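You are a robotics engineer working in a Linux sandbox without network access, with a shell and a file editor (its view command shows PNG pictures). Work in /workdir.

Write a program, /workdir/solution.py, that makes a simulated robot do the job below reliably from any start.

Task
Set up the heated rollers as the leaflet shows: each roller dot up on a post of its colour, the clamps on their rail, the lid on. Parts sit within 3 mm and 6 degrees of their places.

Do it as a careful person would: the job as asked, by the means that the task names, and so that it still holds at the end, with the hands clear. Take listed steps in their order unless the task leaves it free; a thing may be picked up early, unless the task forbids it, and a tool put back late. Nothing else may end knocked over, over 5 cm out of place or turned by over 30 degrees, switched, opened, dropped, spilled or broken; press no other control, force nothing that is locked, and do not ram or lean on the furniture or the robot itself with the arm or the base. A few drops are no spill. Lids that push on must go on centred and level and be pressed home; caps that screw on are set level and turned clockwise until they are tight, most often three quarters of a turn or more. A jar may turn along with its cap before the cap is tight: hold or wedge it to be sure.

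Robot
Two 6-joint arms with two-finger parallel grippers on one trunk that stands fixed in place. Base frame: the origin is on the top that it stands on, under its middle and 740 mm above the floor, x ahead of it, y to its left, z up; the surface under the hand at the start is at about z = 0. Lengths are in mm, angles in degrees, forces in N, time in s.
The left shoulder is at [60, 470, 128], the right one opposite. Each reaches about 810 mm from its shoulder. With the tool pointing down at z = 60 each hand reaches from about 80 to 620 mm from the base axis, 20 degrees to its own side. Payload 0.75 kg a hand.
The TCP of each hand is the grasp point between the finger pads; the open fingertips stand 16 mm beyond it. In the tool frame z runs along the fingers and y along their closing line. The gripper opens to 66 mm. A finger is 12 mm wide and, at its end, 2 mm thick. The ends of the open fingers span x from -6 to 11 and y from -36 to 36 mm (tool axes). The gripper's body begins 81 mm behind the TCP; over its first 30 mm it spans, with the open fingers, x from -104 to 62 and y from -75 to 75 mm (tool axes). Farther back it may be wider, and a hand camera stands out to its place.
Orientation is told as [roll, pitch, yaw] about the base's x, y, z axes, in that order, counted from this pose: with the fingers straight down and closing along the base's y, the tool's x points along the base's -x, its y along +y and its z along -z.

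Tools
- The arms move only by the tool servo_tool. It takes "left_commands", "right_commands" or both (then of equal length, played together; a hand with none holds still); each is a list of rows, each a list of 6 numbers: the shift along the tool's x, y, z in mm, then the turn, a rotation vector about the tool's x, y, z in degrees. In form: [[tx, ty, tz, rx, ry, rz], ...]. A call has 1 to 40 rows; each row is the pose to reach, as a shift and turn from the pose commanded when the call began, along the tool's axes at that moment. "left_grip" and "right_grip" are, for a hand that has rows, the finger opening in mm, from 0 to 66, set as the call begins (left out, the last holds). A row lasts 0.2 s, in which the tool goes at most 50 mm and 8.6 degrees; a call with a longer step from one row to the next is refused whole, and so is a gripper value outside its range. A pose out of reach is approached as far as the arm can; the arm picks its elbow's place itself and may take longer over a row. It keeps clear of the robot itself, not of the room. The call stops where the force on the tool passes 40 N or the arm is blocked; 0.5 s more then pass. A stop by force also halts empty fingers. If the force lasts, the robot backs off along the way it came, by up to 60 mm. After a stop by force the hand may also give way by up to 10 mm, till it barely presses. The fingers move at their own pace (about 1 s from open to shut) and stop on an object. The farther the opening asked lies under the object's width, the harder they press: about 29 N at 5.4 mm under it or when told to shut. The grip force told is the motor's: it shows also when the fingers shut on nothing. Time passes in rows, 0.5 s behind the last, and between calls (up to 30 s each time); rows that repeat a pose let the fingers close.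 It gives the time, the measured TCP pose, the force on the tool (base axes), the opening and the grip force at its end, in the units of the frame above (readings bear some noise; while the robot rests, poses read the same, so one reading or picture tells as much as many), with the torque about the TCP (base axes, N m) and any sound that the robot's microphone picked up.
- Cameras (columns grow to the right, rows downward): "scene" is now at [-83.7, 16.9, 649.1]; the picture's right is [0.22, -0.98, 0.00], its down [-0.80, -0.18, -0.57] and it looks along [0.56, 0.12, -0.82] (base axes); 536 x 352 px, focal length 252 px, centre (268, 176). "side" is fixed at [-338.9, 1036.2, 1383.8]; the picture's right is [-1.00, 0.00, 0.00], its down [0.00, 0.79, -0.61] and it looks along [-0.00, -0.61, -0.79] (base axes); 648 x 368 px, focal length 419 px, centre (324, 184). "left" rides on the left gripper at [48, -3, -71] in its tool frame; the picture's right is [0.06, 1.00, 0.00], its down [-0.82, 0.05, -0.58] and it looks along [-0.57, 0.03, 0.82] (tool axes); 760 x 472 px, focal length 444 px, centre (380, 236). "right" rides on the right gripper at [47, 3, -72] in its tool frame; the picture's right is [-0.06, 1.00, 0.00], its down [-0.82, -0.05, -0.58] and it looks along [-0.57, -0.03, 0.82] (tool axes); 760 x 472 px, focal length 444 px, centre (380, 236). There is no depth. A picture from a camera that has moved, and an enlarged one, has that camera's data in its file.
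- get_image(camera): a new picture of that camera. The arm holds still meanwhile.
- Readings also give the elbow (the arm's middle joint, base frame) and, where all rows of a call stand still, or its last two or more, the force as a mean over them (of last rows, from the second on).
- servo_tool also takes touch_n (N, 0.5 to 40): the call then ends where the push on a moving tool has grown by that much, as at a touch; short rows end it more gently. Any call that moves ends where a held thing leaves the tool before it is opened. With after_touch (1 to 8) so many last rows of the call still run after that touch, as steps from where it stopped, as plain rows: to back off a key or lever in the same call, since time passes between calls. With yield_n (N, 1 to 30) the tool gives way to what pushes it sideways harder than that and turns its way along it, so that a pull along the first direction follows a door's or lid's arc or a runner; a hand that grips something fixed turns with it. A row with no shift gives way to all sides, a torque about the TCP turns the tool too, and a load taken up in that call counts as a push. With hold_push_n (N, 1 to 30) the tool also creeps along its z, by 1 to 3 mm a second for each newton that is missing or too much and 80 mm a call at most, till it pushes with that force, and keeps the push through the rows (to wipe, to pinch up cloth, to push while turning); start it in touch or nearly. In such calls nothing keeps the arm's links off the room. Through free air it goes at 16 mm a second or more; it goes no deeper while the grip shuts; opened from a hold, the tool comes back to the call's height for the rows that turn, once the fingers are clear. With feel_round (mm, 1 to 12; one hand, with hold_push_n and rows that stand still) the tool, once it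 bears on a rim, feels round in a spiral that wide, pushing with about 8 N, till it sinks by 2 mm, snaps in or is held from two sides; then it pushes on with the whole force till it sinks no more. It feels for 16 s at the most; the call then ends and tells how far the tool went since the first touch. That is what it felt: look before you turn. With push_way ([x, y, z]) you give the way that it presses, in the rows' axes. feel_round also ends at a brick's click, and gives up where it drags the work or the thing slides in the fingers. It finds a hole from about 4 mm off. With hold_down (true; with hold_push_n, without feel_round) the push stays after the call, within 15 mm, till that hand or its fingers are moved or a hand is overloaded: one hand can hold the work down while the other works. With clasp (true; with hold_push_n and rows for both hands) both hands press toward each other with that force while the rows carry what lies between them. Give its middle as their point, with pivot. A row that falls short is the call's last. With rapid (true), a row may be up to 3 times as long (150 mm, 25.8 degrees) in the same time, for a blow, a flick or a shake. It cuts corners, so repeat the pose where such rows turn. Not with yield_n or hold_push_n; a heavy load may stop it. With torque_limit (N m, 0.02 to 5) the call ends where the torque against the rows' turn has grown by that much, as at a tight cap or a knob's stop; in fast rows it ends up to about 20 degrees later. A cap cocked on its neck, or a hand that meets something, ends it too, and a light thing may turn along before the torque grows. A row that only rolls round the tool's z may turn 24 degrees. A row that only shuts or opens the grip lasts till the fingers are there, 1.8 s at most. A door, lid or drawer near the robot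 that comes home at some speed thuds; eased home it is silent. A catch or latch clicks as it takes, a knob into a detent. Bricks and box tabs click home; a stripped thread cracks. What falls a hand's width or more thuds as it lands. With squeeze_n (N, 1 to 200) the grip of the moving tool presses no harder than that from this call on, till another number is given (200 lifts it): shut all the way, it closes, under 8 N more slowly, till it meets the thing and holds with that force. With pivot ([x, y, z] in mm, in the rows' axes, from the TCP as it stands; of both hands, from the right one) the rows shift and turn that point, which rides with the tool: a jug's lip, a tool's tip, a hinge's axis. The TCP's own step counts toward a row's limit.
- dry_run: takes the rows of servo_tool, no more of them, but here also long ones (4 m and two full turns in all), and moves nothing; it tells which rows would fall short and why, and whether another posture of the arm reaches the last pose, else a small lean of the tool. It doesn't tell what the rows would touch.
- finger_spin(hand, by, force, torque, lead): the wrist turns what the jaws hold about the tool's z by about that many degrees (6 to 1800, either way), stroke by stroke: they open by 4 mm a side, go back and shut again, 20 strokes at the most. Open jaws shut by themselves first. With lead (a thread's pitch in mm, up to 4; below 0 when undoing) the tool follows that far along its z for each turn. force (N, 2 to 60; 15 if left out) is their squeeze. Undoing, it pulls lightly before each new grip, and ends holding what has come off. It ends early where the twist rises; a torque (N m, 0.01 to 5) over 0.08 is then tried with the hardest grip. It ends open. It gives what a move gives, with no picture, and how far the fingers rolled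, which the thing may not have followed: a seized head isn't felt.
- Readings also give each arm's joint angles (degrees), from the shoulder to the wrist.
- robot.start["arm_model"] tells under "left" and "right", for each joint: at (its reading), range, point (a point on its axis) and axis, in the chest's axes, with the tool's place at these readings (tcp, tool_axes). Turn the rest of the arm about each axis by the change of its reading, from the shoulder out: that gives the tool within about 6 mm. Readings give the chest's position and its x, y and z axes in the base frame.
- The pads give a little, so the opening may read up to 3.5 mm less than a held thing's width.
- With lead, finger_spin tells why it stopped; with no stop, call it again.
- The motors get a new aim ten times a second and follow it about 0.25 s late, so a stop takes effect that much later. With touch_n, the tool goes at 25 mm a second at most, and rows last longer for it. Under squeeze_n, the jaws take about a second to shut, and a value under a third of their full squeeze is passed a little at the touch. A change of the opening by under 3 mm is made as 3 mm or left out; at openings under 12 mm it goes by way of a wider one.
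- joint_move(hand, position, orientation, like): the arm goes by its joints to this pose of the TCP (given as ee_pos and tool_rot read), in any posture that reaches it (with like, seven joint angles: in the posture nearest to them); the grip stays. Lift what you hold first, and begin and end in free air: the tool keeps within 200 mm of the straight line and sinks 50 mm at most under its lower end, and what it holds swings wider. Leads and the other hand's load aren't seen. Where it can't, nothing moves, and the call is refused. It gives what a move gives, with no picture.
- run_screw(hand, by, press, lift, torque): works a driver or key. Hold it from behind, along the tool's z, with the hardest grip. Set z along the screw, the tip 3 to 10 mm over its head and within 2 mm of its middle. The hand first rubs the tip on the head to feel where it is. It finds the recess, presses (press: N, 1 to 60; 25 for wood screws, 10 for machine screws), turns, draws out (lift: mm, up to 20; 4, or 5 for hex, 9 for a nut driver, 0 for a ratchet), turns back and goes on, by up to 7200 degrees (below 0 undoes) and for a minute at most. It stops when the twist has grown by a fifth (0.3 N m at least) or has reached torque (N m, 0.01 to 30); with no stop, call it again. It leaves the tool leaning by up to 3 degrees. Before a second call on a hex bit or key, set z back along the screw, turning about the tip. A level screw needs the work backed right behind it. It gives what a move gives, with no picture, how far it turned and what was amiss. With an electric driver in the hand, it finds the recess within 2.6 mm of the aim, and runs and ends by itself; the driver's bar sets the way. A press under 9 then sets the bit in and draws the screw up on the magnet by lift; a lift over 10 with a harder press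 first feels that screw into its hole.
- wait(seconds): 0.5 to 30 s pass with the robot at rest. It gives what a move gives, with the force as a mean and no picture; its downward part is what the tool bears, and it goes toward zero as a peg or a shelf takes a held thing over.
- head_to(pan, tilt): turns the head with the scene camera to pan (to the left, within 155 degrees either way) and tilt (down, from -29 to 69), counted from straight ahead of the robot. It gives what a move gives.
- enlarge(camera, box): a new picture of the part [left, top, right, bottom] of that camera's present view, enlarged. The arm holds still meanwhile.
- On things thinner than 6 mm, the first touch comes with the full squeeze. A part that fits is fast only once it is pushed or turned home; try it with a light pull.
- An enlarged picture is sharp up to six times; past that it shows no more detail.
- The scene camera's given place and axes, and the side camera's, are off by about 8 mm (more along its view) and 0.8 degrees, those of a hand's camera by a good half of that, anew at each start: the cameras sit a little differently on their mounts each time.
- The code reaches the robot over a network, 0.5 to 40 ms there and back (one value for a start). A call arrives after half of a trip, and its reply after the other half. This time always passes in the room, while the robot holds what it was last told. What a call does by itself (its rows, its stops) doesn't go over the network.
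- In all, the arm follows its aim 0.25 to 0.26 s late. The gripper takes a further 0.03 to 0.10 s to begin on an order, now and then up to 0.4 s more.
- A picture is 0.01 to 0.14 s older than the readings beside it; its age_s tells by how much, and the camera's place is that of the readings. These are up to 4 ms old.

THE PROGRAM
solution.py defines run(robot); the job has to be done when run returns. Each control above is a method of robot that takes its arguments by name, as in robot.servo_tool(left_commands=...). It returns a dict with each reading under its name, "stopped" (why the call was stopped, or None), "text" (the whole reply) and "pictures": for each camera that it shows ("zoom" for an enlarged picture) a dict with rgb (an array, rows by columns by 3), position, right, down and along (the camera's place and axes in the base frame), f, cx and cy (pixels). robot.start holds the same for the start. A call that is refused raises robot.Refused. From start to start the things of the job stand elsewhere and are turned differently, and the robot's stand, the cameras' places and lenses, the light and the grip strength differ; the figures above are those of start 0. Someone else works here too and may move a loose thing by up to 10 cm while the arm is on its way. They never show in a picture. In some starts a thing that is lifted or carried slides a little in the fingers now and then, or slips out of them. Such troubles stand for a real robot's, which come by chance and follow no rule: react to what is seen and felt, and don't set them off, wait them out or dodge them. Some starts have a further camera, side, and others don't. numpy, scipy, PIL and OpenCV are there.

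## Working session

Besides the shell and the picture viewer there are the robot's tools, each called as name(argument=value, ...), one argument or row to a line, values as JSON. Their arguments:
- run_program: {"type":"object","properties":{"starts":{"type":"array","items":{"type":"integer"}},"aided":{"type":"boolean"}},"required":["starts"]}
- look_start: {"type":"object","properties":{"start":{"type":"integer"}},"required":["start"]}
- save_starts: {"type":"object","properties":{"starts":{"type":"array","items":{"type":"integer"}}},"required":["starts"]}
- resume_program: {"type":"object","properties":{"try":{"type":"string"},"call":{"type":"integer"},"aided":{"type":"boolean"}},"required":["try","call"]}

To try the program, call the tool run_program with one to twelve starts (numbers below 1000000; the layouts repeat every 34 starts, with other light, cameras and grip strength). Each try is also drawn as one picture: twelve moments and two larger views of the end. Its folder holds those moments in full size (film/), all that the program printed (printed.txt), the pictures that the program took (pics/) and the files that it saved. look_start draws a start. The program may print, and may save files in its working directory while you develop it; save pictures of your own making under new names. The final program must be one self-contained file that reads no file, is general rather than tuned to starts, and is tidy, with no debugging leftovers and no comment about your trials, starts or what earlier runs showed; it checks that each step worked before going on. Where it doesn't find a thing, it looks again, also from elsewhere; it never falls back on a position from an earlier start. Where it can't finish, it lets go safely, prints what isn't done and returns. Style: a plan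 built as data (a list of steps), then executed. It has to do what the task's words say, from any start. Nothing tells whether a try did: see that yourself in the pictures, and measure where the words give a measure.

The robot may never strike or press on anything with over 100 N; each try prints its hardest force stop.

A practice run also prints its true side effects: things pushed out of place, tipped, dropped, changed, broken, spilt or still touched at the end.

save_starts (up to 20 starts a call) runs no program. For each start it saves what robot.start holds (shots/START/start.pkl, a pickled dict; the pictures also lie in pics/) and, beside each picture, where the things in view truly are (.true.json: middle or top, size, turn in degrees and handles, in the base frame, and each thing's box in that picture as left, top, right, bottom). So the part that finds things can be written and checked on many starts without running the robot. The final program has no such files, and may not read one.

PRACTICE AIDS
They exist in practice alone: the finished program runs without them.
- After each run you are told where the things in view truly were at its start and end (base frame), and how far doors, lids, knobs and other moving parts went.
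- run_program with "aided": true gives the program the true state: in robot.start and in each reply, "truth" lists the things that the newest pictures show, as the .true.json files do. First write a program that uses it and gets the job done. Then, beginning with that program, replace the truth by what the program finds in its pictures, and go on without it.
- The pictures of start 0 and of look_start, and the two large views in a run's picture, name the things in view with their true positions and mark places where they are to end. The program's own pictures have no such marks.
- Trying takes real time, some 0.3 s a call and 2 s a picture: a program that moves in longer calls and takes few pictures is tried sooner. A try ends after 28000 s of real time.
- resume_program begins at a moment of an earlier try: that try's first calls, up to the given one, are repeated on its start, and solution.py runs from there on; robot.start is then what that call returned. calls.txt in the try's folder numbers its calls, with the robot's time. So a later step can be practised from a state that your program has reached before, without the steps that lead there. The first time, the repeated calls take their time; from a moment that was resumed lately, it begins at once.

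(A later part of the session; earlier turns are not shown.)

View /workdir/dev/g.png

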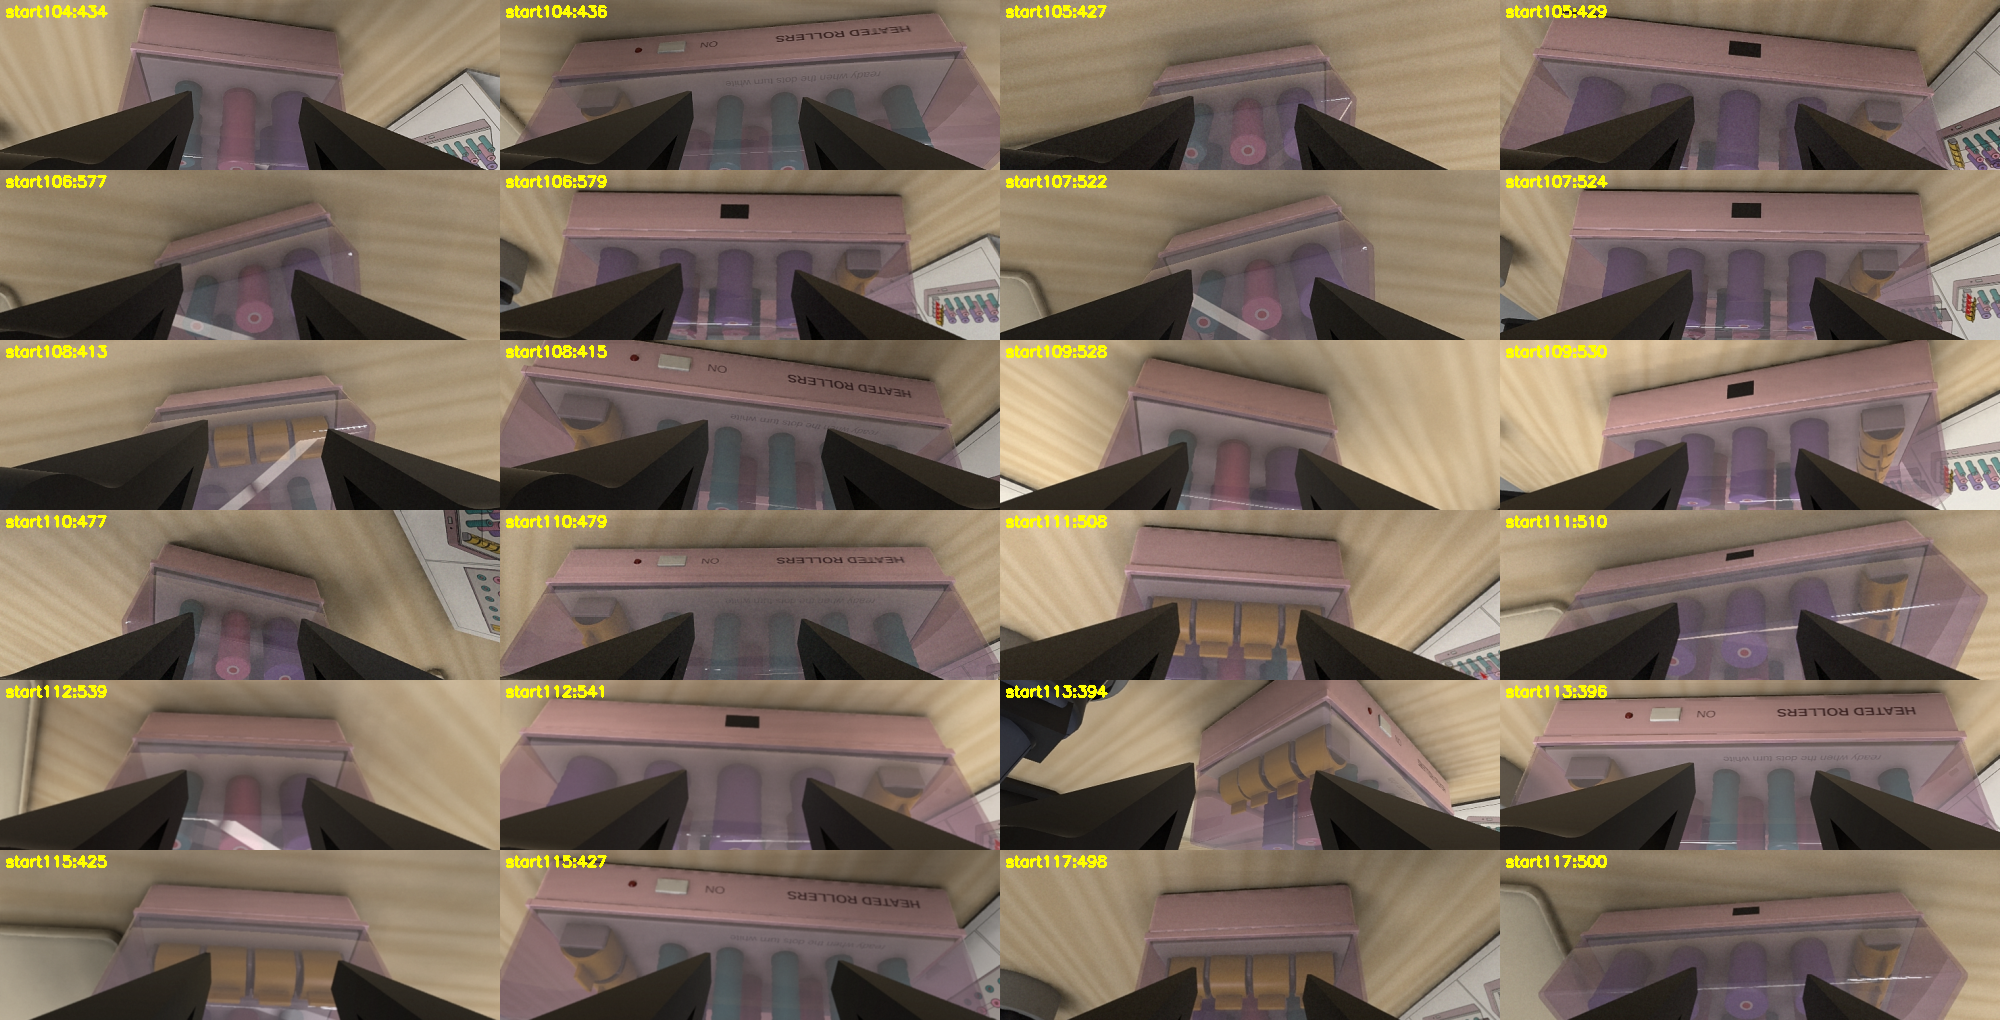

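```bash
cd /workdir/src; cat 10_vision.py
```

```text
# ---------------------------------------------------------------- pictures

# Colours as (log red/green, log blue/green) in a picture that is balanced on the table's wood.
WOOD = np.array([1.13, 1., 0.8])
TINTS = {'purple': (0.26, 0.48), 'pink': (0.45, 0.15), 'teal': (-0.75, -0.03), 'red': (1., 0.),
         'clamp': (0.2, -1.1)}
LEAST_COVER = 0.4  # the share of a thing that has to show its colour; glare may take it from a roller's whole top


def chroma(rgb):
    light = np.log(rgb + 4)
    return light[..., 0] - light[..., 1], light[..., 2] - light[..., 1]


def share(rgb, colour):
    """How much each pixel looks like that colour, from 0 to 1."""
    u, v = chroma(rgb)
    if colour == 'lid':
        return np.clip((u + v + 0.02) / 0.1, 0, 1) * np.clip((u - 0.07) / 0.06, 0, 1) * (rgb.max(-1) > 35)
    tu, tv = TINTS[colour]
    size = np.hypot(tu, tv)
    along, across = (u * tu + v * tv) / size, np.abs(u * tv - v * tu) / size
    return (np.clip((along / size - 0.35) / 0.35, 0, 1) * np.clip((0.14 + 0.3 * along - across) / 0.08, 0, 1)
            * (rgb.max(-1) > 22))


def camera_pose(picture):
    """The pose that the robot gives for a picture's camera."""
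    left, _, right = np.linalg.svd(np.c_[picture['right'], picture['down'], picture['along']])
    return pose(picture['position'], left @ right)


class View:
    """A colour-balanced picture with the pose of its camera."""

    def __init__(self, picture, camera, gain=1.):
        self.rgb = np.maximum(picture['rgb'] * gain, 0).astype(np.float32)
        self.camera = camera
        self.f, self.centre = picture['f'], np.array([picture['cx'], picture['cy']])
        self.size = np.array(self.rgb.shape[1::-1])

    def project(self, points, camera=None):
        camera = self.camera if camera is None else camera
        local = (np.asarray(points, float) - camera[:3, 3]) @ camera[:3, :3]
        return self.f * local[..., :2] / np.maximum(local[..., 2:], 1) + self.centre

    def rays(self, pixels):
        local = (np.asarray(pixels, float) - self.centre) / self.f
        return np.concatenate([local, np.ones_like(local[..., :1])], -1) @ self.camera[:3, :3].T

    def on_level(self, pixels, z):
        rays = self.rays(pixels)
        return self.camera[:3, 3] + rays * (z - self.camera[2, 3]) / np.minimum(rays[..., 2:], -1e-3)

    def scale(self, point):
        """Pixels per mm at that point."""
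        return self.f / max((point - self.camera[:3, 3]) @ self.camera[:3, 2], 1)

    def shows(self, pixels, margin=0):
        return ((pixels > margin) & (pixels < self.size - margin)).all(-1)

    def sample(self, pixels):
        """The colours at a two-dimensional array of pixels; black outside the picture."""
        at = np.clip(pixels - 0.5, -9, 9999).astype(np.float32)
        return cv2.remap(self.rgb, at[..., 0], at[..., 1], cv2.INTER_LINEAR)

    def crop(self, point, half, size=None):
        """The view of what lies within half of a point, scaled to that many pixels across if a size is given."""
        span = max(8, int(2 * half * self.scale(point)))
        corner = np.round(self.project(point) - span / 2)
        rgb = cv2.warpAffine(self.rgb, np.c_[np.eye(2), -corner], (span, span))
        zoom = min(size or span, span) / span
        cx, cy = (self.centre - corner) * zoom
        rgb = cv2.resize(rgb, (round(span * zoom),) * 2, interpolation=cv2.INTER_AREA)
        return View(dict(rgb=rgb, f=self.f * zoom, cx=cx, cy=cy), self.camera)

    def black_out(self, zone):
        """Make the robot's dark parts within a zone pure black, like all that lies outside the picture."""
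        smooth = cv2.GaussianBlur(self.rgb, (0, 0), 1)
        dark = zone & (smooth.max(-1) < 60) & (sum(share(smooth, colour) for colour in TINTS) < 0.8)
        self.rgb[cv2.dilate(dark.astype(np.uint8), np.ones((3, 3), np.uint8)) > 0] = 0

    def mask(self, colour):
        return (share(cv2.GaussianBlur(self.rgb, (0, 0), 0.8), colour) > 0.5).astype(np.uint8)

    def silhouette(self, shape, T, grow=0):
        out = np.zeros(self.rgb.shape[:2], np.uint8)
        for piece in shape:
            at = np.clip(self.project(apply(T, piece)) - 0.5, -4000, 4000)
            cv2.fillConvexPoly(out, cv2.convexHull(np.round(at * 8).astype(np.int32)), 1, shift=3)
        return cv2.dilate(out, np.ones((2 * grow + 1,) * 2, np.uint8)) if grow else out


def white_balance(picture):
    """The gains that give the table's wood, the yellowest of the large surfaces, its usual colour and brightness."""
    view = View(picture, camera_pose(picture))
    rgb = cv2.resize(view.rgb, None, fx=0.2, fy=0.2, interpolation=cv2.INTER_AREA)
    x, y, _ = view.on_level(np.indices(rgb.shape[:2])[::-1].T * 5 + 2.5, 0).T
    rgb = rgb[(rgb.sum(-1) > 0.45 * np.percentile(rgb.sum(-1), 90)) & (0 < x) & (x < 640) & (np.abs(y) < 600)]
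    u, v = chroma(rgb)
    bands = np.abs(u / 2 - v - np.arange(0.6, 0, -0.01)[:, None]) < 0.04
    first = np.argmax(bands.sum(1) > bands.sum(1).max() / 8)
    return WOOD * 125 / np.median(rgb[bands[first:first + 5].any(0)], 0)


def scene_picture(robot, area, zoom=4):
    """The scene camera's picture, scaled up, with enlargements pasted in where it shows these points."""
    whole = robot.get_image(camera='scene')['pictures']['scene']
    view = View(whole, camera_pose(whole))
    rgb = cv2.resize(view.rgb, None, fx=zoom, fy=zoom, interpolation=cv2.INTER_CUBIC)
    tile, pixels = view.size // zoom, view.project(area)
    counts = np.minimum(np.ceil(np.ptp(pixels, axis=0) / tile - 0.15), zoom).astype(int)
    first = np.clip((pixels.min(0) + pixels.max(0) - counts * tile) // 2, 0, view.size - counts * tile).astype(int)
    for index in np.ndindex(*counts):
        (left, top), (right, bottom) = first + index * tile, first + index * tile + tile
        box = [int(edge) for edge in (left, top, right, bottom)]
        part = robot.enlarge(camera='scene', box=box)['pictures']['zoom']['rgb']
        patch = rgb[top * zoom:bottom * zoom, left * zoom:right * zoom]
        patch[:] = cv2.resize(part, patch.shape[1::-1]) * patch.mean((0, 1)) / part.mean((0, 1))
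    return dict(whole, rgb=rgb, **{key: whole[key] * zoom for key in ('f', 'cx', 'cy')})


def find_edges(view, pixels, normals, colour, reach):
    """How far along each normal the colour ends, in pixels; NaN where it doesn't, or where a finger hides it."""
    steps = np.arange(-reach - 3, reach + 3.1, 0.5)
    spots = pixels[:, None] + steps[None, :, None] * normals[:, None]
    profile = view.sample(spots)
    inside = share(profile, colour)
    drop = (inside[:, :-10] + inside[:, 2:-8] - inside[:, 8:-2] - inside[:, 10:]) / 2
    first = (drop - 0.25 * np.abs(steps[5:-5]) / reach).argmax(1)
    rows = np.arange(len(pixels))
    good = drop[rows, first] > 0.5
    first = first + 1
    for _ in range(3):
        window = profile[rows[:, None], first[:, None] + np.arange(9)]
        contrast = window[:, 0] - window[:, 8]
        mix = ((window[:, 1:8] - window[:, 8:]) * contrast[:, None]).sum(-1) / ((contrast ** 2).sum(-1)[:, None] + 1)
        found = steps[first] + (np.clip(mix, -0.2, 1.2).sum(1) + 0.5) / 2
        first = np.clip(np.round((found - steps[0]) * 2).astype(int) - 4, 0, len(steps) - 9)
    good &= view.shows(pixels + found[:, None] * normals, 3) & (np.linalg.norm(contrast, axis=1) > 12)
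    past = view.sample(pixels[:, None] + (found[:, None, None] + np.arange(1, 5)[:, None]) * normals[:, None])
    return np.where(good & (past.max(-1).min(1) > 3), found, np.nan)


def rim(view, points):
    """The pixels of a closed convex curve, with their outward normals."""
    pixels = view.project(points)
    along = unit(np.roll(pixels, -1, 0) - np.roll(pixels, 1, 0))
    normals = np.c_[along[:, 1], -along[:, 0]]
    return pixels, normals * np.sign((normals * (pixels - pixels.mean(0))).sum())


def outline(view, shape, T, spacing=4.):
    """Points of a shape of convex pieces that lie on its outline, with their outward normals in the picture."""
    points, normals, hulls = [], [], []
    for piece in shape:
        pixels = np.clip(view.project(apply(T, piece)), -9999, 9999)
        order = cv2.convexHull(pixels.astype(np.float32), returnPoints=False).ravel()
        hull, solid = pixels[order], piece[order]
        edges = np.roll(hull, -1, 0) - hull
        outward = unit(np.c_[edges[:, 1], -edges[:, 0]])
        outward *= np.sign((outward * (hull - hull.mean(0))).sum())
        run = np.r_[0, np.cumsum(np.linalg.norm(edges, axis=1))]
        at = np.arange(spacing / 2, run[-1], max(spacing, run[-1] / 400))
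        k = np.searchsorted(run, at) - 1
        part = ((at - run[k]) / (run[k + 1] - run[k]))[:, None]
        points.append(solid[k] + part * (np.roll(solid, -1, 0)[k] - solid[k]))
        normals.append(outward[k])
        hulls.append((outward, (outward * hull).sum(1)))
    points, normals = np.concatenate(points), np.concatenate(normals)
    pixels = view.project(apply(T, points))
    keep = view.shows(pixels, 3)
    for outward, limit in hulls if len(hulls) > 1 else ():
        for beyond in (0.3, 1, 4):
            keep &= ((pixels + beyond * normals) @ outward.T > limit).any(1)
    return points[keep], normals[keep]


@dataclass
class Mark:
    """A ring round a post or the dot on a roller, seen at that pixel."""
    ring: bool
    colour: str
    pixel: np.ndarray
    radius: float = 0.


def find_dots(view):
    """The red dots that show whole in their white halo, with the colour of the roller round them."""
    smooth = cv2.GaussianBlur(view.rgb, (0, 0), 0.7)
    green = np.log(smooth[..., 1] + 5)
    red = np.log(smooth[..., 0] + 5) - green
    kernel = np.ones((45, 45), np.uint8)
    blobs = ((cv2.morphologyEx(green, cv2.MORPH_BLACKHAT, kernel) > 0.4) & (red > 0.4)
             & (smooth[..., 0] > 1.45 * smooth[..., 2]))
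    count, labels, stats, _ = cv2.connectedComponentsWithStats(blobs.astype(np.uint8), connectivity=4)
    around = circle(1, count=24)[:, :2]
    marks = []
    for i in range(1, count):
        x, y, w, h, area = stats[i]
        if not 6 <= area < 1800 or area < 0.45 * w * h or not view.shows(np.array([[x, y], [x + w, y + h]]), 4).all():
            continue
        box = np.s_[y - 2:y + h + 2, x - 2:x + w + 2]
        near = cv2.dilate((labels[box] == i).astype(np.uint8), np.ones((3, 3), np.uint8)) > 0
        patch = smooth[box][..., 1]
        dark, light = np.percentile(patch[near], [5, 97])
        ink = np.clip((light - patch) / (light - dark + 1) * 1.5 - 0.25, 0, 1) * near
        moments = cv2.moments(ink.astype(np.float32))
        pixel = np.array([moments['m10'], moments['m01']]) / moments['m00'] + [x - 1.5, y - 1.5]
        spread, axes = np.linalg.eigh(np.array([[moments['mu20'], moments['mu11']],
                                                [moments['mu11'], moments['mu02']]]) / moments['m00'])
        if spread[0] < 0.08 * spread[1]:
            continue
        radii = np.sqrt(spread / np.sqrt(spread.prod()) * moments['m00'] / np.pi)
        halo, face = view.sample(pixel + np.array([1.42, 2.55])[:, None, None] * ((around * radii) @ axes.T))
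        pale = halo[:, 1]
        if pale.min() < max(0.6 * np.median(pale), 1.25 * dark) or np.median(chroma(halo)[0]) > 0.33:
            continue
        votes = {colour: share(face, colour).mean() for colour in ROLLER_RADIUS}
        marks.append(Mark(False, max(votes, key=votes.get) if max(votes.values()) > 0.4 else '', pixel, radii[1]))
    return marks


def ring_centre(view, colour, centre):
    """The pixel of the middle of the ring that lies near that point, or None if too little of it shows."""
    scale = view.scale(centre)
    pixels, normals = rim(view, centre + circle(RING_RADIUS[colour], count=40))
    middle = view.project(centre)
    model = np.c_[normals, ((pixels - middle) * normals).sum(1)]
    fit = np.zeros(3)
    for reach in (max(3, round(2.5 * scale)), 2):
        seen = model @ fit + find_edges(view, pixels + (model @ fit)[:, None] * normals, normals, colour, reach)
        good = ~np.isnan(seen)
        if good.sum() < 15:
            return None
        rows, seen, weight = model[good], seen[good], np.ones(good.sum())
        for _ in range(6):
            weighted = rows.T * weight
            fit = np.linalg.solve(weighted @ rows + np.diag([1e-3, 1e-3, 150]), weighted @ seen)
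            weight = 1 / (1 + ((rows @ fit - seen) / 0.4) ** 2)
    if (weight > 0.4).sum() < 15 or abs(fit[2]) > 0.15:
        return None
    return middle + fit[:2]


def find_rings(view, around, half):
    """The rings within a square of the deck's level, found in a picture of that level from above."""
    steps = np.arange(-half, half + 0.5)
    grid = np.stack([*np.meshgrid(around[0] + steps, around[1] + steps), np.full((len(steps),) * 2, DECK_Z)], -1)
    above = view.sample(view.project(grid))
    coloured = np.clip(np.hypot(*chroma(above)) / 0.2 - 1, 0, 1).astype(np.float32)
    distance = np.hypot(*np.mgrid[-17:18, -17:18])
    marks = []
    for colour, radius in RING_RADIUS.items():
        band = (distance > radius - 3.5) & (distance <= radius)
        core, deck = distance < radius - 4.5, (distance > radius + 1.5) & (distance < radius + 4.5)
        score = (cv2.filter2D(share(above, colour).astype(np.float32), -1, band / band.sum() - deck / deck.sum())
                 - cv2.filter2D(coloured, -1, core / core.sum()))
        for row, column in np.argwhere((score > 0.2) & (score >= cv2.dilate(score, np.ones((21, 21), np.uint8)))):
            pixel = ring_centre(view, colour, grid[row, column])
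            if pixel is not None and all(np.linalg.norm(pixel - m.pixel) > 4 for m in marks):
                marks.append(Mark(True, colour, pixel))
    return marks


def shape_edges(view, kind, T, reach):
    """Points of a thing's model at T, each with the pixel of the edge that is seen for it and the edge's normal."""
    points, normals = outline(view, SHAPES[kind], T)
    curves = [(points, normals, kind, reach)]
    top = apply(T, ROLLER_HEIGHT * UP)
    if kind in ROLLER_RADIUS and angle_between(T[:3, 2], view.camera[:3, 3] - top) < 72 and view.scale(top) > 2:
        for radius, colour, sign in ((DOT_RADIUS, 'red', 1), (HALO_RADIUS, kind, -1)):
            curve = circle(radius, ROLLER_HEIGHT, 60)
            curves.append((curve, sign * rim(view, apply(T, curve))[1], colour, min(reach, view.scale(top))))
    found = []
    for points, normals, colour, span in curves:
        if len(points):
            pixels = view.project(apply(T, points))
            along = find_edges(view, pixels, normals, colour, round(span))
            found.append(np.c_[points, pixels + along[:, None] * normals, normals][~np.isnan(along)])
    return np.concatenate(found) if found else np.zeros((0, 7))


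def fit_shape(view, kind, T, frame, sigma, reaches):
    """The pose near T at which a thing's edges match the picture, and how many edge points agree with it.

    sigma tells how far the pose may leave T: along the frame's axes in mm, about them in degrees.
    reaches tells how far, in pixels, edges are sought in each round.
    A seventh unknown takes up how much all edges seem to lie outward or inward.
    """
    x, agree, local = np.zeros(7), 0, inv(frame) @ T

    def placed(x):
        return frame @ nudge(np.eye(4), x[:6] * sigma) @ local

    for reach in reaches:
        points, pixels, normals = np.split(shape_edges(view, kind, placed(x), reach), (3, 5), axis=1)
        if len(points) < 12:
            return T, 0

        def misses(x):
            return 0.25 * x[6] + ((view.project(apply(placed(x), points)) - pixels) * normals).sum(1)

        tolerance = max(0.7, reach / 5)
        for _ in range(6):
            miss = misses(x)
            slope = np.stack([(misses(x + 0.01 * step) - miss) / 0.01 for step in np.eye(7)], 1)
            weighted = slope.T / (tolerance ** 2 + miss ** 2) / 2
            x = x - np.linalg.solve(weighted @ slope + np.eye(7), weighted @ miss + x)
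        agree = int((np.abs(misses(x)) < 1.5).sum())
    return placed(x), agree


def stands_at(view, mark, top):
    """Whether a dot lies on the top of a roller that stands with its top at that height."""
    centre = view.on_level(mark.pixel, top)
    face = circle(ROLLER_RADIUS[mark.colour] - 2.5)
    wall = face[face @ (view.camera[:3, 3] - centre) > 0] - 16 * UP
    return (0.65 < mark.radius / view.scale(centre) / DOT_RADIUS < 1.4
            and all(share(view.sample(view.project(centre + points)[None]), mark.colour).mean() > 0.6
                    for points in (face, wall)))


def evidence(view, kind, point, others):
    """A small view round a point, and in it 1 where a kind's colour shows, -1 where not, 0 where it may be hidden.

    others are the shapes and poses of things that may hide it.
    """
    crop = view.crop(point, 0.85 * np.linalg.norm(np.ptp(np.concatenate(SHAPES[kind]), axis=0)), 100)
    hidden = crop.rgb.max(-1) < 4
    for shape, T in others:
        hidden |= crop.silhouette(shape, T, 1) > 0
    return crop, np.where(hidden, 0, 2. * crop.mask(kind) - 1).astype(np.float32)


def cover(view, kind, T, others=()):
    """How much of what could be seen of a thing at T has its colour; 1 if nothing of it could."""
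    crop, score = evidence(view, kind, apply(T, MIDDLES[kind]), others)
    inside = score[crop.silhouette(SHAPES[kind], T) > 0]
    return ((inside > 0).sum() + 12) / ((inside != 0).sum() + 12)


def recognise(view, kind, point, floor, others):
    """The resting pose near a point in which a thing covers its colour best, and how well, up to 1."""
    crop, score = evidence(view, kind, point, others)
    score, pixel = np.pad(score, 22), crop.project(point)
    best, best_fit = None, -np.inf
    for rest in rests(kind):
        height = floor + apply(rest, MIDDLES[kind])[2]
        middle = crop.on_level(pixel, height)
        for yaw in np.arange(0, 360, 4 if kind == 'lid' else 12) * DEG:
            T = flat(*middle[:2], yaw, floor) @ rest
            covered = crop.silhouette(SHAPES[kind], T).astype(np.float32)
            _, fit, _, at = cv2.minMaxLoc(cv2.matchTemplate(score, covered, cv2.TM_CCORR))
            if fit > best_fit + 0.5:
                best_fit = fit
                best = shifted(T, crop.on_level(pixel + at - 22, height) - middle), fit / max(covered.sum(), 1)
    return best


def gapes(view, joint):
    """Whether a pale or dark strip shows along a good part of the joint of the heater's pink body and the lid."""
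    def dip(values):
        return np.minimum(np.maximum.accumulate(values, 1), np.maximum.accumulate(values[:, ::-1], 1)[:, ::-1]) - values

    rgb = cv2.blur(view.sample(view.project(joint[:, None] + np.arange(-5, 14, 0.5)[:, None] * UP)), (3, 1))
    widths = ((dip(np.add(*chroma(rgb))) > 0.12) | (dip(np.log(rgb.sum(-1) + 12)) > 0.7)).sum(1) / 2
    return ((widths > 1.5) & (rgb.max(-1).min(1) > 3)).mean() > 0.25
```

```bash
cd /workdir/src; cat 20_model.py 30_arm.py
```

```text
# ---------------------------------------------------------------- the arms' geometry and its errors

UPPER_ARM, ELBOW_OFFSET, FOREARM, HAND = 300., 60., 300., 199.8
TOOL_AT_ZERO = np.array([[0., 0, 1], [0, 1, 0], [-1, 0, 0]])
TOOL_DOWN = np.diag([-1., 1., -1.])

# What is unknown about an arm: joint offsets, flex under its weight, the seat of its base, the camera's mount.
ARM_SIGMA = np.r_[1, 1, 1.5, 2.5, 2.5, 2.5, 0.1, 0.1, 3, 3, 2, 0.3, 0.3, 0.3, 5, 5, 6, 0.6, 0.6, 0.6]
JITTER_SIGMA = (0.45, 0.45, 0.45, 0.12, 0.12, 0.22)
SCENE_SIGMA = (8, 8, 10, 0.9, 0.9, 0.9)
PIXEL_SIGMA = 0.4


def tool_pose(position, yaw, lean=0.):
    """The tool pointing down with its camera looking toward yaw, its fingers leaning that way by lean."""
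    return pose(position, rz(yaw) @ ry(-lean) @ TOOL_DOWN)


def weight_torques(q):
    """Roughly the arm's weight about each joint, in N m."""
    _, lift, fold, roll, pitch, _ = np.moveaxis(q, -1, 0)
    slope = lift + fold - np.pi / 2
    elbow = 3.5 * np.cos(slope) + 0.66 * (np.cos(slope) * np.cos(pitch) - np.sin(slope) * np.sin(pitch) * np.cos(roll))
    torques = np.zeros(np.shape(q))
    torques[..., 1], torques[..., 2] = elbow + 5.7 * np.sin(lift + 0.2), elbow
    return torques


class Chain:
    """One arm's kinematics, as drawn and with its errors."""

    def __init__(self, shoulder):
        self.shoulder = np.array(shoulder, float)

    def forward(self, q):
        waist, lift, fold, roll, pitch, spin = np.moveaxis(q, -1, 0)
        elbow = self.shoulder + rz(waist) @ ry(lift) @ [ELBOW_OFFSET, 0, UPPER_ARM]
        forearm = rz(waist) @ ry(lift + fold - np.pi / 2)
        R = forearm @ rx(roll) @ ry(pitch) @ rx(spin) @ TOOL_AT_ZERO
        return pose(elbow + FOREARM * forearm[..., 0] + HAND * R[..., 2], R)

    def inverse(self, T):
        """The joint angles with the elbow up; the arm is stretched out if T is beyond its reach."""
        w = T[..., :3, 3] - HAND * T[..., :3, 2] - self.shoulder
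        upper, bend = np.hypot(UPPER_ARM, ELBOW_OFFSET), np.arctan2(ELBOW_OFFSET, UPPER_ARM)
        span = np.clip(np.linalg.norm(w, axis=-1), 20., upper + FOREARM - 1e-3)
        waist = heading(w)
        lift = (angle_between(w, UP) * DEG - bend
                - np.arccos((upper ** 2 + span ** 2 - FOREARM ** 2) / (2 * upper * span)))
        fold = np.pi + bend - np.arccos((upper ** 2 + FOREARM ** 2 - span ** 2) / (2 * upper * FOREARM))
        N = ry(np.pi / 2 - lift - fold) @ rz(-waist) @ T[..., :3, :3] @ TOOL_AT_ZERO.T
        return np.stack([waist, lift, fold, np.arctan2(N[..., 1, 0], -N[..., 2, 0]),
                         np.arccos(np.clip(N[..., 0, 0], -1, 1)), np.arctan2(N[..., 0, 1], N[..., 0, 2])], -1)

    @staticmethod
    def offsets(q, errors):
        return (errors[:6] + np.r_[0, errors[6:8], 0, 0, 0] * (weight_torques(q) - [0, 6, 3.5, 0, 0, 0])) * DEG

    def seat(self, errors):
        return nudge(pose(self.shoulder), errors[8:14]) @ pose(-self.shoulder)

    def true_pose(self, q, errors):
        """Where the tool truly is when the joints read q."""
        return self.seat(errors) @ self.forward(q + self.offsets(q, errors))

    def reading_for(self, T, errors):
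        """What the joints read when the tool truly is at T."""
        q = self.inverse(inv(self.seat(errors)) @ T)
        return q - self.offsets(q - self.offsets(q, errors), errors)


class Belief:
    """A joint Gaussian over named vectors, corrected by an iterated Kalman step that discounts outliers."""

    def __init__(self):
        self.mean, self.cov, self.slots = np.zeros(0), np.zeros((0, 0)), {}

    def __getitem__(self, name):
        return self.mean[self.slots[name]]

    def __contains__(self, name):
        return name in self.slots

    def drop(self, name):
        keep = np.delete(np.arange(len(self.mean)), self.slots.pop(name, []))
        self.mean, self.cov = self.mean[keep], self.cov[np.ix_(keep, keep)]
        self.slots = {other: np.searchsorted(keep, slot) for other, slot in self.slots.items()}

    def put(self, name, mean, sigma):
        self.drop(name)
        self.slots[name] = len(self.mean) + np.arange(len(mean))
        self.mean, self.cov = np.r_[self.mean, mean], np.pad(self.cov, (0, len(mean)))
        self.loosen(name, sigma)

    def loosen(self, name, sigma):
        self.cov[self.slots[name], self.slots[name]] += np.square(sigma)

    def correct(self, names, misses, limit):
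        """Take in sightings, unless their median miss stays over the limit; tell whether they were taken in.

        misses gives, from a dict of the named values, one row in sigmas for each sighting.
        """
        slots = np.concatenate([self.slots[name] for name in names])
        cuts = np.cumsum([len(self.slots[name]) for name in names])[:-1]

        def at(x):
            return misses(dict(zip(names, np.split(x, cuts))))

        prior, mean = self.mean[slots], self.mean
        for step in range(8):
            x = mean[slots]
            miss = at(x)
            if step in (0, 1, 2, 4):
                slope = np.stack([(at(x + 1e-3 * e) - miss).ravel() / 1e-3 for e in np.eye(len(x))], 1)
            noise = np.repeat(1 + (step > 1) * (miss ** 2).sum(1) / 6, miss.shape[1])
            cross = self.cov[:, slots] @ slope.T
            gain = np.linalg.solve(slope @ cross[slots] + np.diag(noise), cross.T).T
            mean = self.mean - gain @ (miss.ravel() + slope @ (prior - x))
        if np.median(np.linalg.norm(at(mean[slots]), axis=1)) > limit:
            return False
        cov = self.cov - gain @ cross.T
        self.mean, self.cov = mean, (cov + cov.T) / 2
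        return True


def match_points(seen, known, alike, gate, tolerance):
    """Pairs (seen, known) of plane points that agree after one small shift and turn.

    Points are complex numbers; seen[i, j] is mark i on the level of known point j.
    """
    apart = np.where(alike, np.abs(seen - known), np.inf)
    best, best_score = [], 0
    for i, j in np.argwhere(apart < gate):
        moved = known + seen[i, j] - known[j]
        for slack in (2, 1.4, 1):
            gap = np.where(alike, np.abs(seen - moved), np.inf)
            rows = np.flatnonzero(gap.min(1) < slack * tolerance)
            columns = gap[rows].argmin(1)
            if len(rows) >= 3:
                a, b = known[columns], seen[rows, columns]
                spin = np.vdot(a - a.mean(), b - b.mean()) / (np.vdot(a - a.mean(), a - a.mean()) + 1e-9)
                if abs(spin - 1) < 0.2:
                    moved = b.mean() + spin * (known - a.mean())
        score = (1 - (gap[rows, columns] / tolerance) ** 2 / 2).sum() - apart[i, j] / gate
        if score > best_score:
            best, best_score = list(zip(rows, columns)), score
    return best


# ---------------------------------------------------------------- moving an arm

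PLAY = np.array([0.27, 0.28, 0.3, 0.05, 0.12, 0.23]) * DEG  # how far each joint trails its command unloaded,
PLAY_PER_NM = 0.045 * DEG                                   # how that grows with the weight it bears,
SAG_PER_NM = 0.155 * DEG                                    # and how far it yields to that weight
ROW_SHIFT, ROW_TURN = 36., 6.5
CALIBRATION_VIEWS = 5


def play(q):
    return PLAY + PLAY_PER_NM * np.abs(weight_torques(q))


def rows_for(step):
    """How many rows a step of the tool takes at full pace."""
    return np.maximum(np.linalg.norm(step[..., :3, 3], axis=-1) / ROW_SHIFT,
                      np.linalg.norm(turn_of(step), axis=-1) / DEG / ROW_TURN)


class Arm:
    """One arm.  Poses are true ones, as far as the belief knows the arm's errors; q are the joints' readings."""

    def __init__(self, robot, name, belief):
        self.robot, self.name, self.belief = robot, name, belief
        self.side = 1 if name == 'left' else -1
        model = robot.start['arm_model'][name]
        self.chain = Chain(np.add(robot.start['chest position'], model['point'][1]))
        self.limits = np.delete(model['range'], 2, axis=0) * DEG
        self.keep_out = [column(flat(*self.chain.shoulder[:2], 0), 119, 0, 87)]  # the robot bars its hand from here
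        self.slack, self.held, self.shut = np.zeros(6), None, False
        self.note(robot.start)
        picture = robot.start['pictures'][name]
        self.mount = inv(self.chain.forward(self.q)) @ camera_pose(picture)
        self.lens, self.gain = View(picture, self.mount), white_balance(picture)
        self.forget()

    def forget(self):
        """Know nothing of the arm's errors; views will list the tool's poses from which they are learnt."""
        self.belief.put(self.name, np.zeros(len(ARM_SIGMA)), ARM_SIGMA)
        self.views = []

    def calibrated(self):
        return len(self.views) >= CALIBRATION_VIEWS

    def note(self, reply):
        R = Rotation.from_euler('xyz', reply[f'{self.name}_tool_rot'], degrees=True).as_matrix()
        self.q = self.chain.inverse(pose(reply[f'{self.name}_ee_pos'], R @ TOOL_DOWN))
        self.opening = reply[f'{self.name}_gripper_width']
        self.pressing = reply[f'{self.name}_force'][2] > 12

    def picture(self):
        picture = self.robot.get_image(camera=self.name)['pictures'][self.name]
        self.q = self.chain.inverse(camera_pose(picture) @ inv(self.mount))
        return picture

    def tool(self, q=None):
        return self.chain.true_pose(self.q if q is None else q, self.belief[self.name])

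    def camera(self, errors):
        return self.chain.true_pose(self.q, errors) @ nudge(self.mount, errors[14:])

    def joints(self, T):
        return self.chain.reading_for(T, self.belief[self.name])

    def command(self, q, slack):
        return self.chain.forward(q + slack - SAG_PER_NM * weight_torques(q))

    def servo(self, rows, **options):
        try:
            reply = self.robot.servo_tool(**{f'{self.name}_commands': np.round(rows, 3).tolist()}, **options)
        except self.robot.Refused as refusal:
            raise Trouble(f'a move was refused ({refusal})') from refusal
        self.note(reply)
        if self.held and self.opening < self.held.grasp.least_opening():
            kind, self.held, self.slack = self.held.kind, None, np.zeros(6)
            raise Trouble(f'a {kind} part has slipped out of the fingers')
        if (reply['stopped'] and 'feel_round' not in options) or ('out of reach' in reply['text'] and np.any(rows)):
            self.slack = np.zeros(6)
            raise Trouble(f'the {self.name} arm was stopped ({reply["stopped"] or "out of reach"})')

    def follow(self, path, pace=1., bold=1., free=True):
        """Go along a dense path of joint readings, leading each joint by its play.

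        bold is the share of the play by which a joint is led when it turns round; free tells that the tool
        ends in free air, where no joint trails by more than its play, and one that has come far by just that.
        """
        poses = self.chain.forward(path)
        run = np.r_[0, np.cumsum(rows_for(inv(poses[:-1]) @ poses[1:]) / pace + 1e-9)]
        count = int(run[-1]) + 2
        speed = np.minimum(np.minimum(np.arange(count), np.arange(count)[::-1]) + 1, 2.)
        at = np.cumsum(speed) / speed.sum() * run[-1]
        stops = np.stack([np.interp(at, run, joint) for joint in path.T], 1)

        slack, commands, travelled = self.slack, [self.command(self.q, self.slack)], np.zeros(6)
        for last, stop in zip(np.r_[[self.q], stops], stops):
            step = stop - last
            travelled = np.where(step * travelled < 0, 0, travelled) + step
            way = np.sign(travelled) * (np.abs(travelled) > 0.03 * DEG)
            slack = np.where(way != 0, way * np.maximum(way * slack, bold * play(stop)), slack)
            last, aim = commands[-1], self.command(stop, slack)
            count = int(rows_for(inv(last) @ aim) / 1.2) + 1
            commands += [between(last, aim, part / count) for part in range(1, count + 1)]
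        commands = np.array(commands + commands[-1:])

        while len(commands) > 1:
            rows = inv(commands[0]) @ commands[1:41]
            rows = np.c_[rows[:, :3, 3], turn_of(rows) / DEG]
            rows = rows[np.maximum.accumulate(np.linalg.norm(rows[:, 3:], axis=1)) < 130]
            self.servo(rows)
            commands = commands[len(rows):]
        self.slack = slack + path[-1] - self.q
        if free:
            most = play(self.q)
            self.slack = np.where(np.abs(travelled) > 2 * DEG, np.sign(travelled) * most, self.slack.clip(-most, most))

    def glide(self, *poses, pace=0.5, **options):
        """Take the tool in straight lines through these poses."""
        poses = (self.tool(),) + poses
        path = self.joints(np.array([between(A, B, part) for A, B in zip(poses, poses[1:])
                                     for part in np.linspace(0, 1, 13)[1:]]))
        self.follow(np.r_[[self.q], path], pace, **options)

    def miss(self, T, point=(0, 0, 0)):
        """How far a point that rides on the tool is from where the pose T would have it."""
        return apply(self.tool(), point) - apply(T, point)

    def load_height(self, T):
        """How high the foot of the held part is over the pose T."""
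        return (self.tool() @ inv(self.held.grasp.G) - T)[2, 3]

    def settle(self, T, across, along, point=(0, 0, 0), tries=3):
        """Correct the tool's pose until that point misses by less than across sideways and along in height.

        A hand that bears on something is left as it is.
        """
        for _ in range(tries):
            x, y, z = self.miss(T, point)
            if self.pressing or (np.hypot(x, y) < across and abs(z) < along):
                return
            self.glide(T, pace=0.3, bold=0.75, free=False)

    def lower(self, by):
        """Go straight down from where the tool is, without pulling it sideways."""
        self.glide(shifted(self.tool(), -by * UP), pace=0.3, bold=0.75, free=False)

    def feel(self):
        """Press down lightly and feel round, till what the hand holds has sunk in."""
        self.servo(np.zeros((10, 6)), hold_push_n=6, feel_round=4.5, push_way=(-self.tool()[2, :3]).tolist())
        self.slack = np.zeros(6)

    def relax(self):
        """Bring the command back to where the tool is, so that it stops pushing."""
        step = inv(self.command(self.q, self.slack)) @ self.command(self.q, 0)
        self.slack = np.zeros(6)
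        self.servo(np.outer((0.5, 1, 1), np.r_[step[:3, 3], turn_of(step) / DEG]))

    def grip(self, opening):
        self.shut = opening == 0
        self.servo(np.zeros((1, 6)), **{f'{self.name}_grip': float(min(opening, 66))})

    def open(self, opening):
        if self.shut or abs(self.opening - opening) > 3:
            self.grip(opening)
```

```bash
cd /workdir/src; cat 40_world.py
```

```text
# ---------------------------------------------------------------- what stands where

WORK_AREA = corners((50, 510), (-460, 290), (0, 70))
HEATER_SHAPE = [corners(*[(-half, half) for half in HEATER_HALF], (0, DECK_Z))]
BOXES = {'clamp': [(12.5, (14.5, 13, 12.5)), (32, (1.5, 10, 6))],
         'lid': [(LID_HEIGHT / 2, (*LID_HALF, LID_HEIGHT / 2)), (BAR_Z - 8, (*BAR_HALF[:2], 14))]}


@dataclass(eq=False)
class Thing:
    """A part at the pose T, or in its place on the heater.  sure is False while a roller's ends may be mixed up."""
    kind: str
    T: np.ndarray
    place: tuple = None
    sure: bool = True


class World:
    """What is known of the heater and the parts.

    The belief holds the errors of the arms and cameras, the heater's pose and the dot of each standing roller,
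    which is counted in the heater's frame once the roller is in its place.
    """

    def __init__(self, robot):
        self.robot, self.belief = robot, Belief()
        self.arms = [Arm(robot, name, self.belief) for name in ('right', 'left')]
        self.belief.put('scene', np.zeros(6), SCENE_SIGMA)
        self.things, self.spots, self.refuted, self.leaflet_x = [], [], [], 500.

    def heater(self, values=None):
        x, y, yaw = (values or self.belief)['heater']
        return flat(x, y, yaw * DEG)

    def seat(self, place):
        kind, x, y = place
        return self.heater() @ flat(x, y, 0, LEDGE_Z if kind == 'lid' else DECK_Z)

    def filled(self, place):
        return any(thing.place == place for thing in self.things)

    def loose(self, kind):
        """The loose things of a kind; if any are astray on the heater, only those, as they may be in the way."""
        things = [thing for thing in self.things if thing.kind == kind and not thing.place]
        return [thing for thing in things if self.floor(thing.T[:3, 3]) > FLOOR_Z] or things

    def where(self, thing):
        if thing in self.belief:
            return pose(self.landmark(thing) - ROLLER_HEIGHT * UP)
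        return self.seat(thing.place) if thing.place else thing.T

    def floor(self, point):
        """The height of what lies under a point."""
        return DECK_Z if (np.abs(apply(inv(self.heater()), point)[:2]) < HEATER_HALF).all() else FLOOR_Z

    def add(self, kind, T, place=None, sure=True):
        thing = Thing(kind, T, place, sure)
        self.things.append(thing)
        if kind in ROLLER_RADIUS and place:
            self.belief.put(thing, (*place[1:], DECK_Z + ROLLER_HEIGHT), (1.5, 1.5, 0.3))
        elif kind in ROLLER_RADIUS and sure and T[2, 2] > 0.98:
            self.belief.put(thing, apply(T, ROLLER_HEIGHT * UP), (20, 20, 2.5))
        return thing

    def remove(self, thing):
        self.things.remove(thing)
        self.belief.drop(thing)

    # Landmarks are the rings of the free posts and the dots of the standing rollers.

    def landmarks(self, on_heater):
        dots = [thing for thing in self.things if thing in self.belief and bool(thing.place) == on_heater]
        return dots + [post for post in POSTS if on_heater and not self.filled(post)]

    def landmark(self, owner, values=None):
        if owner in POSTS:
            return apply(self.heater(values), (*owner[1:], DECK_Z))
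        dot = (values or self.belief)[owner]
        return apply(self.heater(values), dot) if owner.place else dot

    def points(self, on_heater):
        return np.array([self.landmark(owner) for owner in self.landmarks(on_heater)]).reshape(-1, 3)

    def match(self, view, marks, on_heater, gate):
        """The marks that belong to known landmarks, by their owners."""
        owners = self.landmarks(on_heater)
        if not owners or not marks:
            return {}
        points = np.array([self.landmark(owner) for owner in owners])
        seen = np.array([[complex(*view.on_level(mark.pixel, point[2])[:2]) for point in points] for mark in marks])
        alike = np.array([[mark.colour == owner[0] and mark.ring if owner in POSTS else
                           mark.colour == owner.kind and 0.7 < mark.radius / view.scale(point) / DOT_RADIUS < 1.4
                           for owner, point in zip(owners, points)] for mark in marks])
        pairs = match_points(seen, points[:, 0] + 1j * points[:, 1], alike, gate, max(4., gate / 5))
        return {owners[j]: marks[i] for i, j in pairs}

    def register(self, view, sensor, camera, found, limit=np.inf):
        """Correct the belief and the view's camera by the marks found, if they fit within limit pixels.

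        camera gives the camera's pose for the sensor's errors.  The marks that were used are returned.
        """
        self.belief.put('jitter', np.zeros(6), np.multiply(JITTER_SIGMA, 0.2 if sensor == 'scene' else 1))
        pixels = np.array([mark.pixel for mark in found.values()])

        def misses(values):
            points = [self.landmark(owner, values) for owner in found]
            return (view.project(points, nudge(camera(values[sensor]), values['jitter'])) - pixels) / PIXEL_SIGMA

        names = [sensor, 'jitter', 'heater'] + [owner for owner in found if owner not in POSTS]
        used = found if found and self.belief.correct(names, misses, limit / PIXEL_SIGMA) else {}
        view.camera = nudge(camera(self.belief[sensor]), self.belief['jitter'])
        return used

    def view(self, arm):
        picture = arm.picture()
        view = View(picture, arm.camera(self.belief[arm.name]), arm.gain)
        view.black_out(arm.lens.silhouette([finger_shape(arm.opening, side) for side in (1, -1)], np.eye(4), 22) > 0)
        return view

    def look(self, arm):
        """A picture by an arm's camera, and the landmarks that it shows."""
        view = self.view(arm)
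        marks = find_rings(view, self.belief['heater'], 170) + find_dots(view)
        gate = max(11., 50. / (1 + len(arm.views)))
        found = self.match(view, marks, True, gate)
        strays = [mark for mark in marks if mark.ring and all(mark is not other for other in found.values())]
        drift = np.median([np.linalg.norm(view.on_level(mark.pixel, point[2]) - point)
                           for owner, mark in found.items() for point in [self.landmark(owner)]] or [0])
        if len(found) < max(1 + (drift > 3.5) if arm.calibrated() else 4, 3 * len(strays)):
            found = {}
        elif arm.calibrated() and drift > 3.5:
            self.belief.loosen('heater', (4, 4, 2))
        if found or arm.calibrated():
            found.update(self.match(view, marks, False, gate))
        found = self.register(view, arm.name, arm.camera, found, np.inf if arm.calibrated() else 0.6)
        if len(found) >= 4:
            arm.views.append(arm.tool())
        return view, found, marks

    def find_heater(self, view, marks):
        """Put the heater where its posts best explain the rings and dots."""
        marks = [mark for mark in marks if mark.colour]
        seen = np.array([complex(*view.on_level(mark.pixel, DECK_Z + ROLLER_HEIGHT * (not mark.ring))[:2])
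                         for mark in marks])
        posts = np.array([complex(x, y) for _, x, y in POSTS])
        alike = np.array([[mark.colour == post[0] for post in POSTS] for mark in marks])
        best, best_score = None, 0
        for (i, j), (k, m) in itertools.combinations(np.argwhere(alike), 2):
            if abs(posts[j] - posts[m]) > 75 and abs(abs((seen[i] - seen[k]) / (posts[j] - posts[m])) - 1) < 0.05:
                spin = (seen[i] - seen[k]) / (posts[j] - posts[m])
                centre = seen[i] - spin * posts[j]
                gap = np.where(alike, np.abs(seen[:, None] - centre - spin * posts), np.inf).min(0)
                score = np.maximum(1 - (gap / 5) ** 2, 0).sum()
                if score > best_score:
                    best, best_score = np.array([centre.real, centre.imag, np.angle(spin) / DEG]), score
        if best_score < 6:
            raise Trouble('the heater is not to be seen')
        if 'heater' not in self.belief or (np.abs(wrap(best - self.belief['heater'], 360)) > (2.5, 2.5, 1)).any():
            self.belief.put('heater', best, (30, 30, 5))

    def add_standing(self, view, marks):
        """Add the standing rollers whose dots are not yet accounted for."""
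        for mark in marks:
            dots = [self.landmark(thing) for thing in self.things if thing in self.belief]
            known = any(np.linalg.norm(view.on_level(mark.pixel, dot[2]) - dot) < 9 for dot in dots)
            if known or mark.ring or not mark.colour:
                continue
            high = view.on_level(mark.pixel, DECK_Z + ROLLER_HEIGHT)
            posts = [post for post in POSTS if post[0] == mark.colour and not self.filled(post)
                     and np.linalg.norm((high - self.seat(post)[:3, 3])[:2]) < 4]
            top = (DECK_Z if posts else self.floor(high)) + ROLLER_HEIGHT
            if stands_at(view, mark, top):
                self.add(mark.colour, pose(view.on_level(mark.pixel, top) - ROLLER_HEIGHT * UP), *posts)

    def shapes(self, without=None):
        return ([(SHAPES[thing.kind], self.where(thing)) for thing in self.things if thing is not without]
                + [(SHAPES[arm.held.kind], arm.tool() @ inv(arm.held.grasp.G)) for arm in self.arms if arm.held])

    def hide_behind(self, view, kind, T):
        """Black out the things of a kind where they show beside one at T, lest their edges be taken for its own."""
        beside = view.silhouette(SHAPES[kind], T, 4) == 0
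        for thing in self.things:
            if thing.kind == kind:
                view.rgb[beside & (view.silhouette(SHAPES[kind], self.where(thing), 3) > 0)] = 0

    def missing(self, kind):
        held = [arm.held.kind for arm in self.arms if arm.held]
        return [place[0] for place in PLACES].count(kind) - (held + [thing.kind for thing in self.things]).count(kind)

    def add_by_colour(self, view, kind):
        """Add the things of a kind that are still missing where patches of its colour have their shape."""
        if self.missing(kind) <= 0:
            return
        others = self.shapes() + [(HEATER_SHAPE, self.heater())] * (kind == 'lid')
        patches = view.mask(kind)
        for shape, T in others:
            patches &= 1 - view.silhouette(shape, T, 3)
        patches = cv2.morphologyEx(patches, cv2.MORPH_OPEN, np.ones((3, 3)))
        count, _, stats, centres = cv2.connectedComponentsWithStats(patches)
        candidates = []
        for i in range(1, count):
            point = view.on_level(centres[i], FLOOR_Z + 20)
            large = stats[i, cv2.CC_STAT_AREA] / view.scale(point) ** 2 > (8000 if kind == 'lid' else 150)
            if large and -20 < point[0] < 560 and abs(point[1]) < 650:
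                floor = 0. if kind == 'lid' else self.floor(view.on_level(centres[i], DECK_Z + 15))
                T, fit = recognise(view, kind, view.on_level(centres[i], floor + 20), floor, others)
                middle = apply(T, MIDDLES[kind])
                doubts = sum(np.linalg.norm(middle - spot) < 15 for spot in self.refuted)
                candidates.append((fit - 0.15 * doubts, T, middle))
        added = []
        for fit, T, middle in sorted(candidates, key=lambda candidate: -candidate[0]):
            if fit > 0.3 and self.missing(kind) > 0 and all(np.linalg.norm(middle - other) > 20 for other in added):
                if kind == 'lid':
                    small = view.crop(middle, 220, 260)
                    T, _ = fit_shape(small, kind, T, pose(middle), (6, 6, 0.5, 0.2, 0.2, 4), (6, 3))
                self.add(kind, T, sure=kind not in ROLLER_RADIUS)
                added.append(middle)

    def refine(self, thing, view):
        """Measure a loose thing anew in a close view."""
        kind, middle = thing.kind, apply(thing.T, MIDDLES[thing.kind])
        if kind == 'lid':
            T, agree = fit_shape(view, kind, thing.T, pose(middle), (6, 6, 1, 0.3, 0.3, 4), (24, 12, 6, 3))
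        else:
            others, floor = self.shapes(thing), self.floor(middle)
            guess, _ = recognise(view, kind, middle, floor, others)
            if kind in ROLLER_RADIUS and guess[:3, 2] @ thing.T[:3, 2] < 0:
                guess = guess @ END_OVER_END
            sigma = (8, 8, 8, 12, 12, 12) if floor > FLOOR_Z else (4, 4, 3 if kind == 'clamp' else 0.6, 5, 5, 10)
            T, agree = max((fit_shape(view, kind, start, pose(apply(start, MIDDLES[kind])), sigma, (10, 6, 3))
                            for start in (guess, thing.T)), key=lambda fit: fit[1])
            if cover(view, kind, T, others) < LEAST_COVER:
                agree = 0
        if agree < 30:
            self.refuted.append(middle)
            raise Trouble(f'a {kind} part is not where it was')
        if kind in ROLLER_RADIUS:
            thing.sure &= T[:3, 2] @ thing.T[:3, 2] > 0.8
        thing.T = T

    def sits_in(self, place, view):
        """Whether a close view shows a clamp in that place."""
        kind, seat = place[0], self.seat(place)
        T, agree = fit_shape(view, kind, seat, seat, (2, 2, 0.2, 0.3, 0.3, 3), (6, 3))
        off = inv(seat) @ T
        return (agree >= 35 and cover(view, kind, T) > 0.55
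                and np.linalg.norm(off[:3, 3]) < 2.8 and np.linalg.norm(turn_of(off)) < 5 * DEG)

    def find_spots(self, view):
        """Bare spots of the table, where a part can be set down to be taken anew."""
        heater = view.silhouette(HEATER_SHAPE, self.heater())
        self.spots = []
        for spot in corners(np.arange(110, 440, 25), np.arange(-300, 160, 25), [0]):
            pixels = view.project(spot + np.array([circle(radius) for radius in range(2, 32, 2)]))
            rgb = cv2.blur(view.sample(pixels), (3, 3))
            yellow = np.subtract(*chroma(rgb))
            if (view.shows(pixels).all() and not heater[tuple(pixels.astype(int).T[::-1])].any()
                    and 0.16 < yellow.min() and yellow.max() < 0.5 and rgb.sum(-1).min() > 0.7 * rgb.sum(-1).max()):
                self.spots.append(spot)

    def scene(self, area, pan=0, tilt=56):
        """A sharp view of an area by the scene camera, and that camera's pose as a function of its errors."""
        self.robot.head_to(pan=pan, tilt=tilt)
        picture = scene_picture(self.robot, area)

        def camera(errors):
            return camera_pose(picture) @ nudge(np.eye(4), errors)

        return View(picture, camera(self.belief['scene']), white_balance(picture)), camera

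    def take_stock(self, view, marks):
        self.add_standing(view, marks)
        for kind in (*ROLLER_RADIUS, 'clamp', 'lid'):
            self.add_by_colour(view, kind)

    def survey(self):
        """Find the heater and all loose things anew with the scene camera."""
        view, camera = self.scene(WORK_AREA)
        marks = find_rings(view, (290, 40), 300) + find_dots(view)
        for thing in [thing for thing in self.things if not thing.place]:
            self.remove(thing)
        self.find_heater(view, marks)
        self.register(view, 'scene', camera, self.match(view, marks, True, 15))
        self.take_stock(view, marks)
        self.register(view, 'scene', camera, self.match(view, marks, False, 5))
        self.find_spots(view)
        self.leaflet_x = max(self.leaflet_x, apply(self.heater(), HEATER_SHAPE[0])[:, 0].max() + 20)

    def solids(self, without=None):
        """All that a hand keeps clear of."""
        solids = [(pose((300, 0, -100)), (900, 900, 100), 0),
                  (pose((self.leaflet_x, -30, 0), ry(17 * DEG)) @ pose((50, 0, 100)), (50, 280, 200), 0),
                  column(np.eye(4), 48, 0, 700), column(np.eye(4), 66, 0, 50)]
        solids += [column(flat(*arm.chain.shoulder[:2], 0), radius, 0, high) for arm in self.arms
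                   for radius, high in ((108, 85), (66, 165))]
        if 'heater' in self.belief:
            solids += [(self.heater() @ pose(DECK_Z / 2 * UP), (*HEATER_HALF, DECK_Z / 2), 0),
                       (self.heater() @ pose((BAYS[0][1], 0, RAIL_Z - 9)), (14, 64, 9), 0)]
            solids += [column(self.seat(place), POST_RADIUS[place[0]], 0, POST_Z - DECK_Z)
                       for place in POSTS if not self.filled(place)]
        for thing in self.things:
            if thing is not without:
                T = self.where(thing)
                if thing.kind in ROLLER_RADIUS:
                    solids.append(column(T, ROLLER_RADIUS[thing.kind], 0, ROLLER_HEIGHT))
                else:
                    solids += [(T @ pose(middle * UP), half, 0) for middle, half in BOXES[thing.kind]]
        return solids
```

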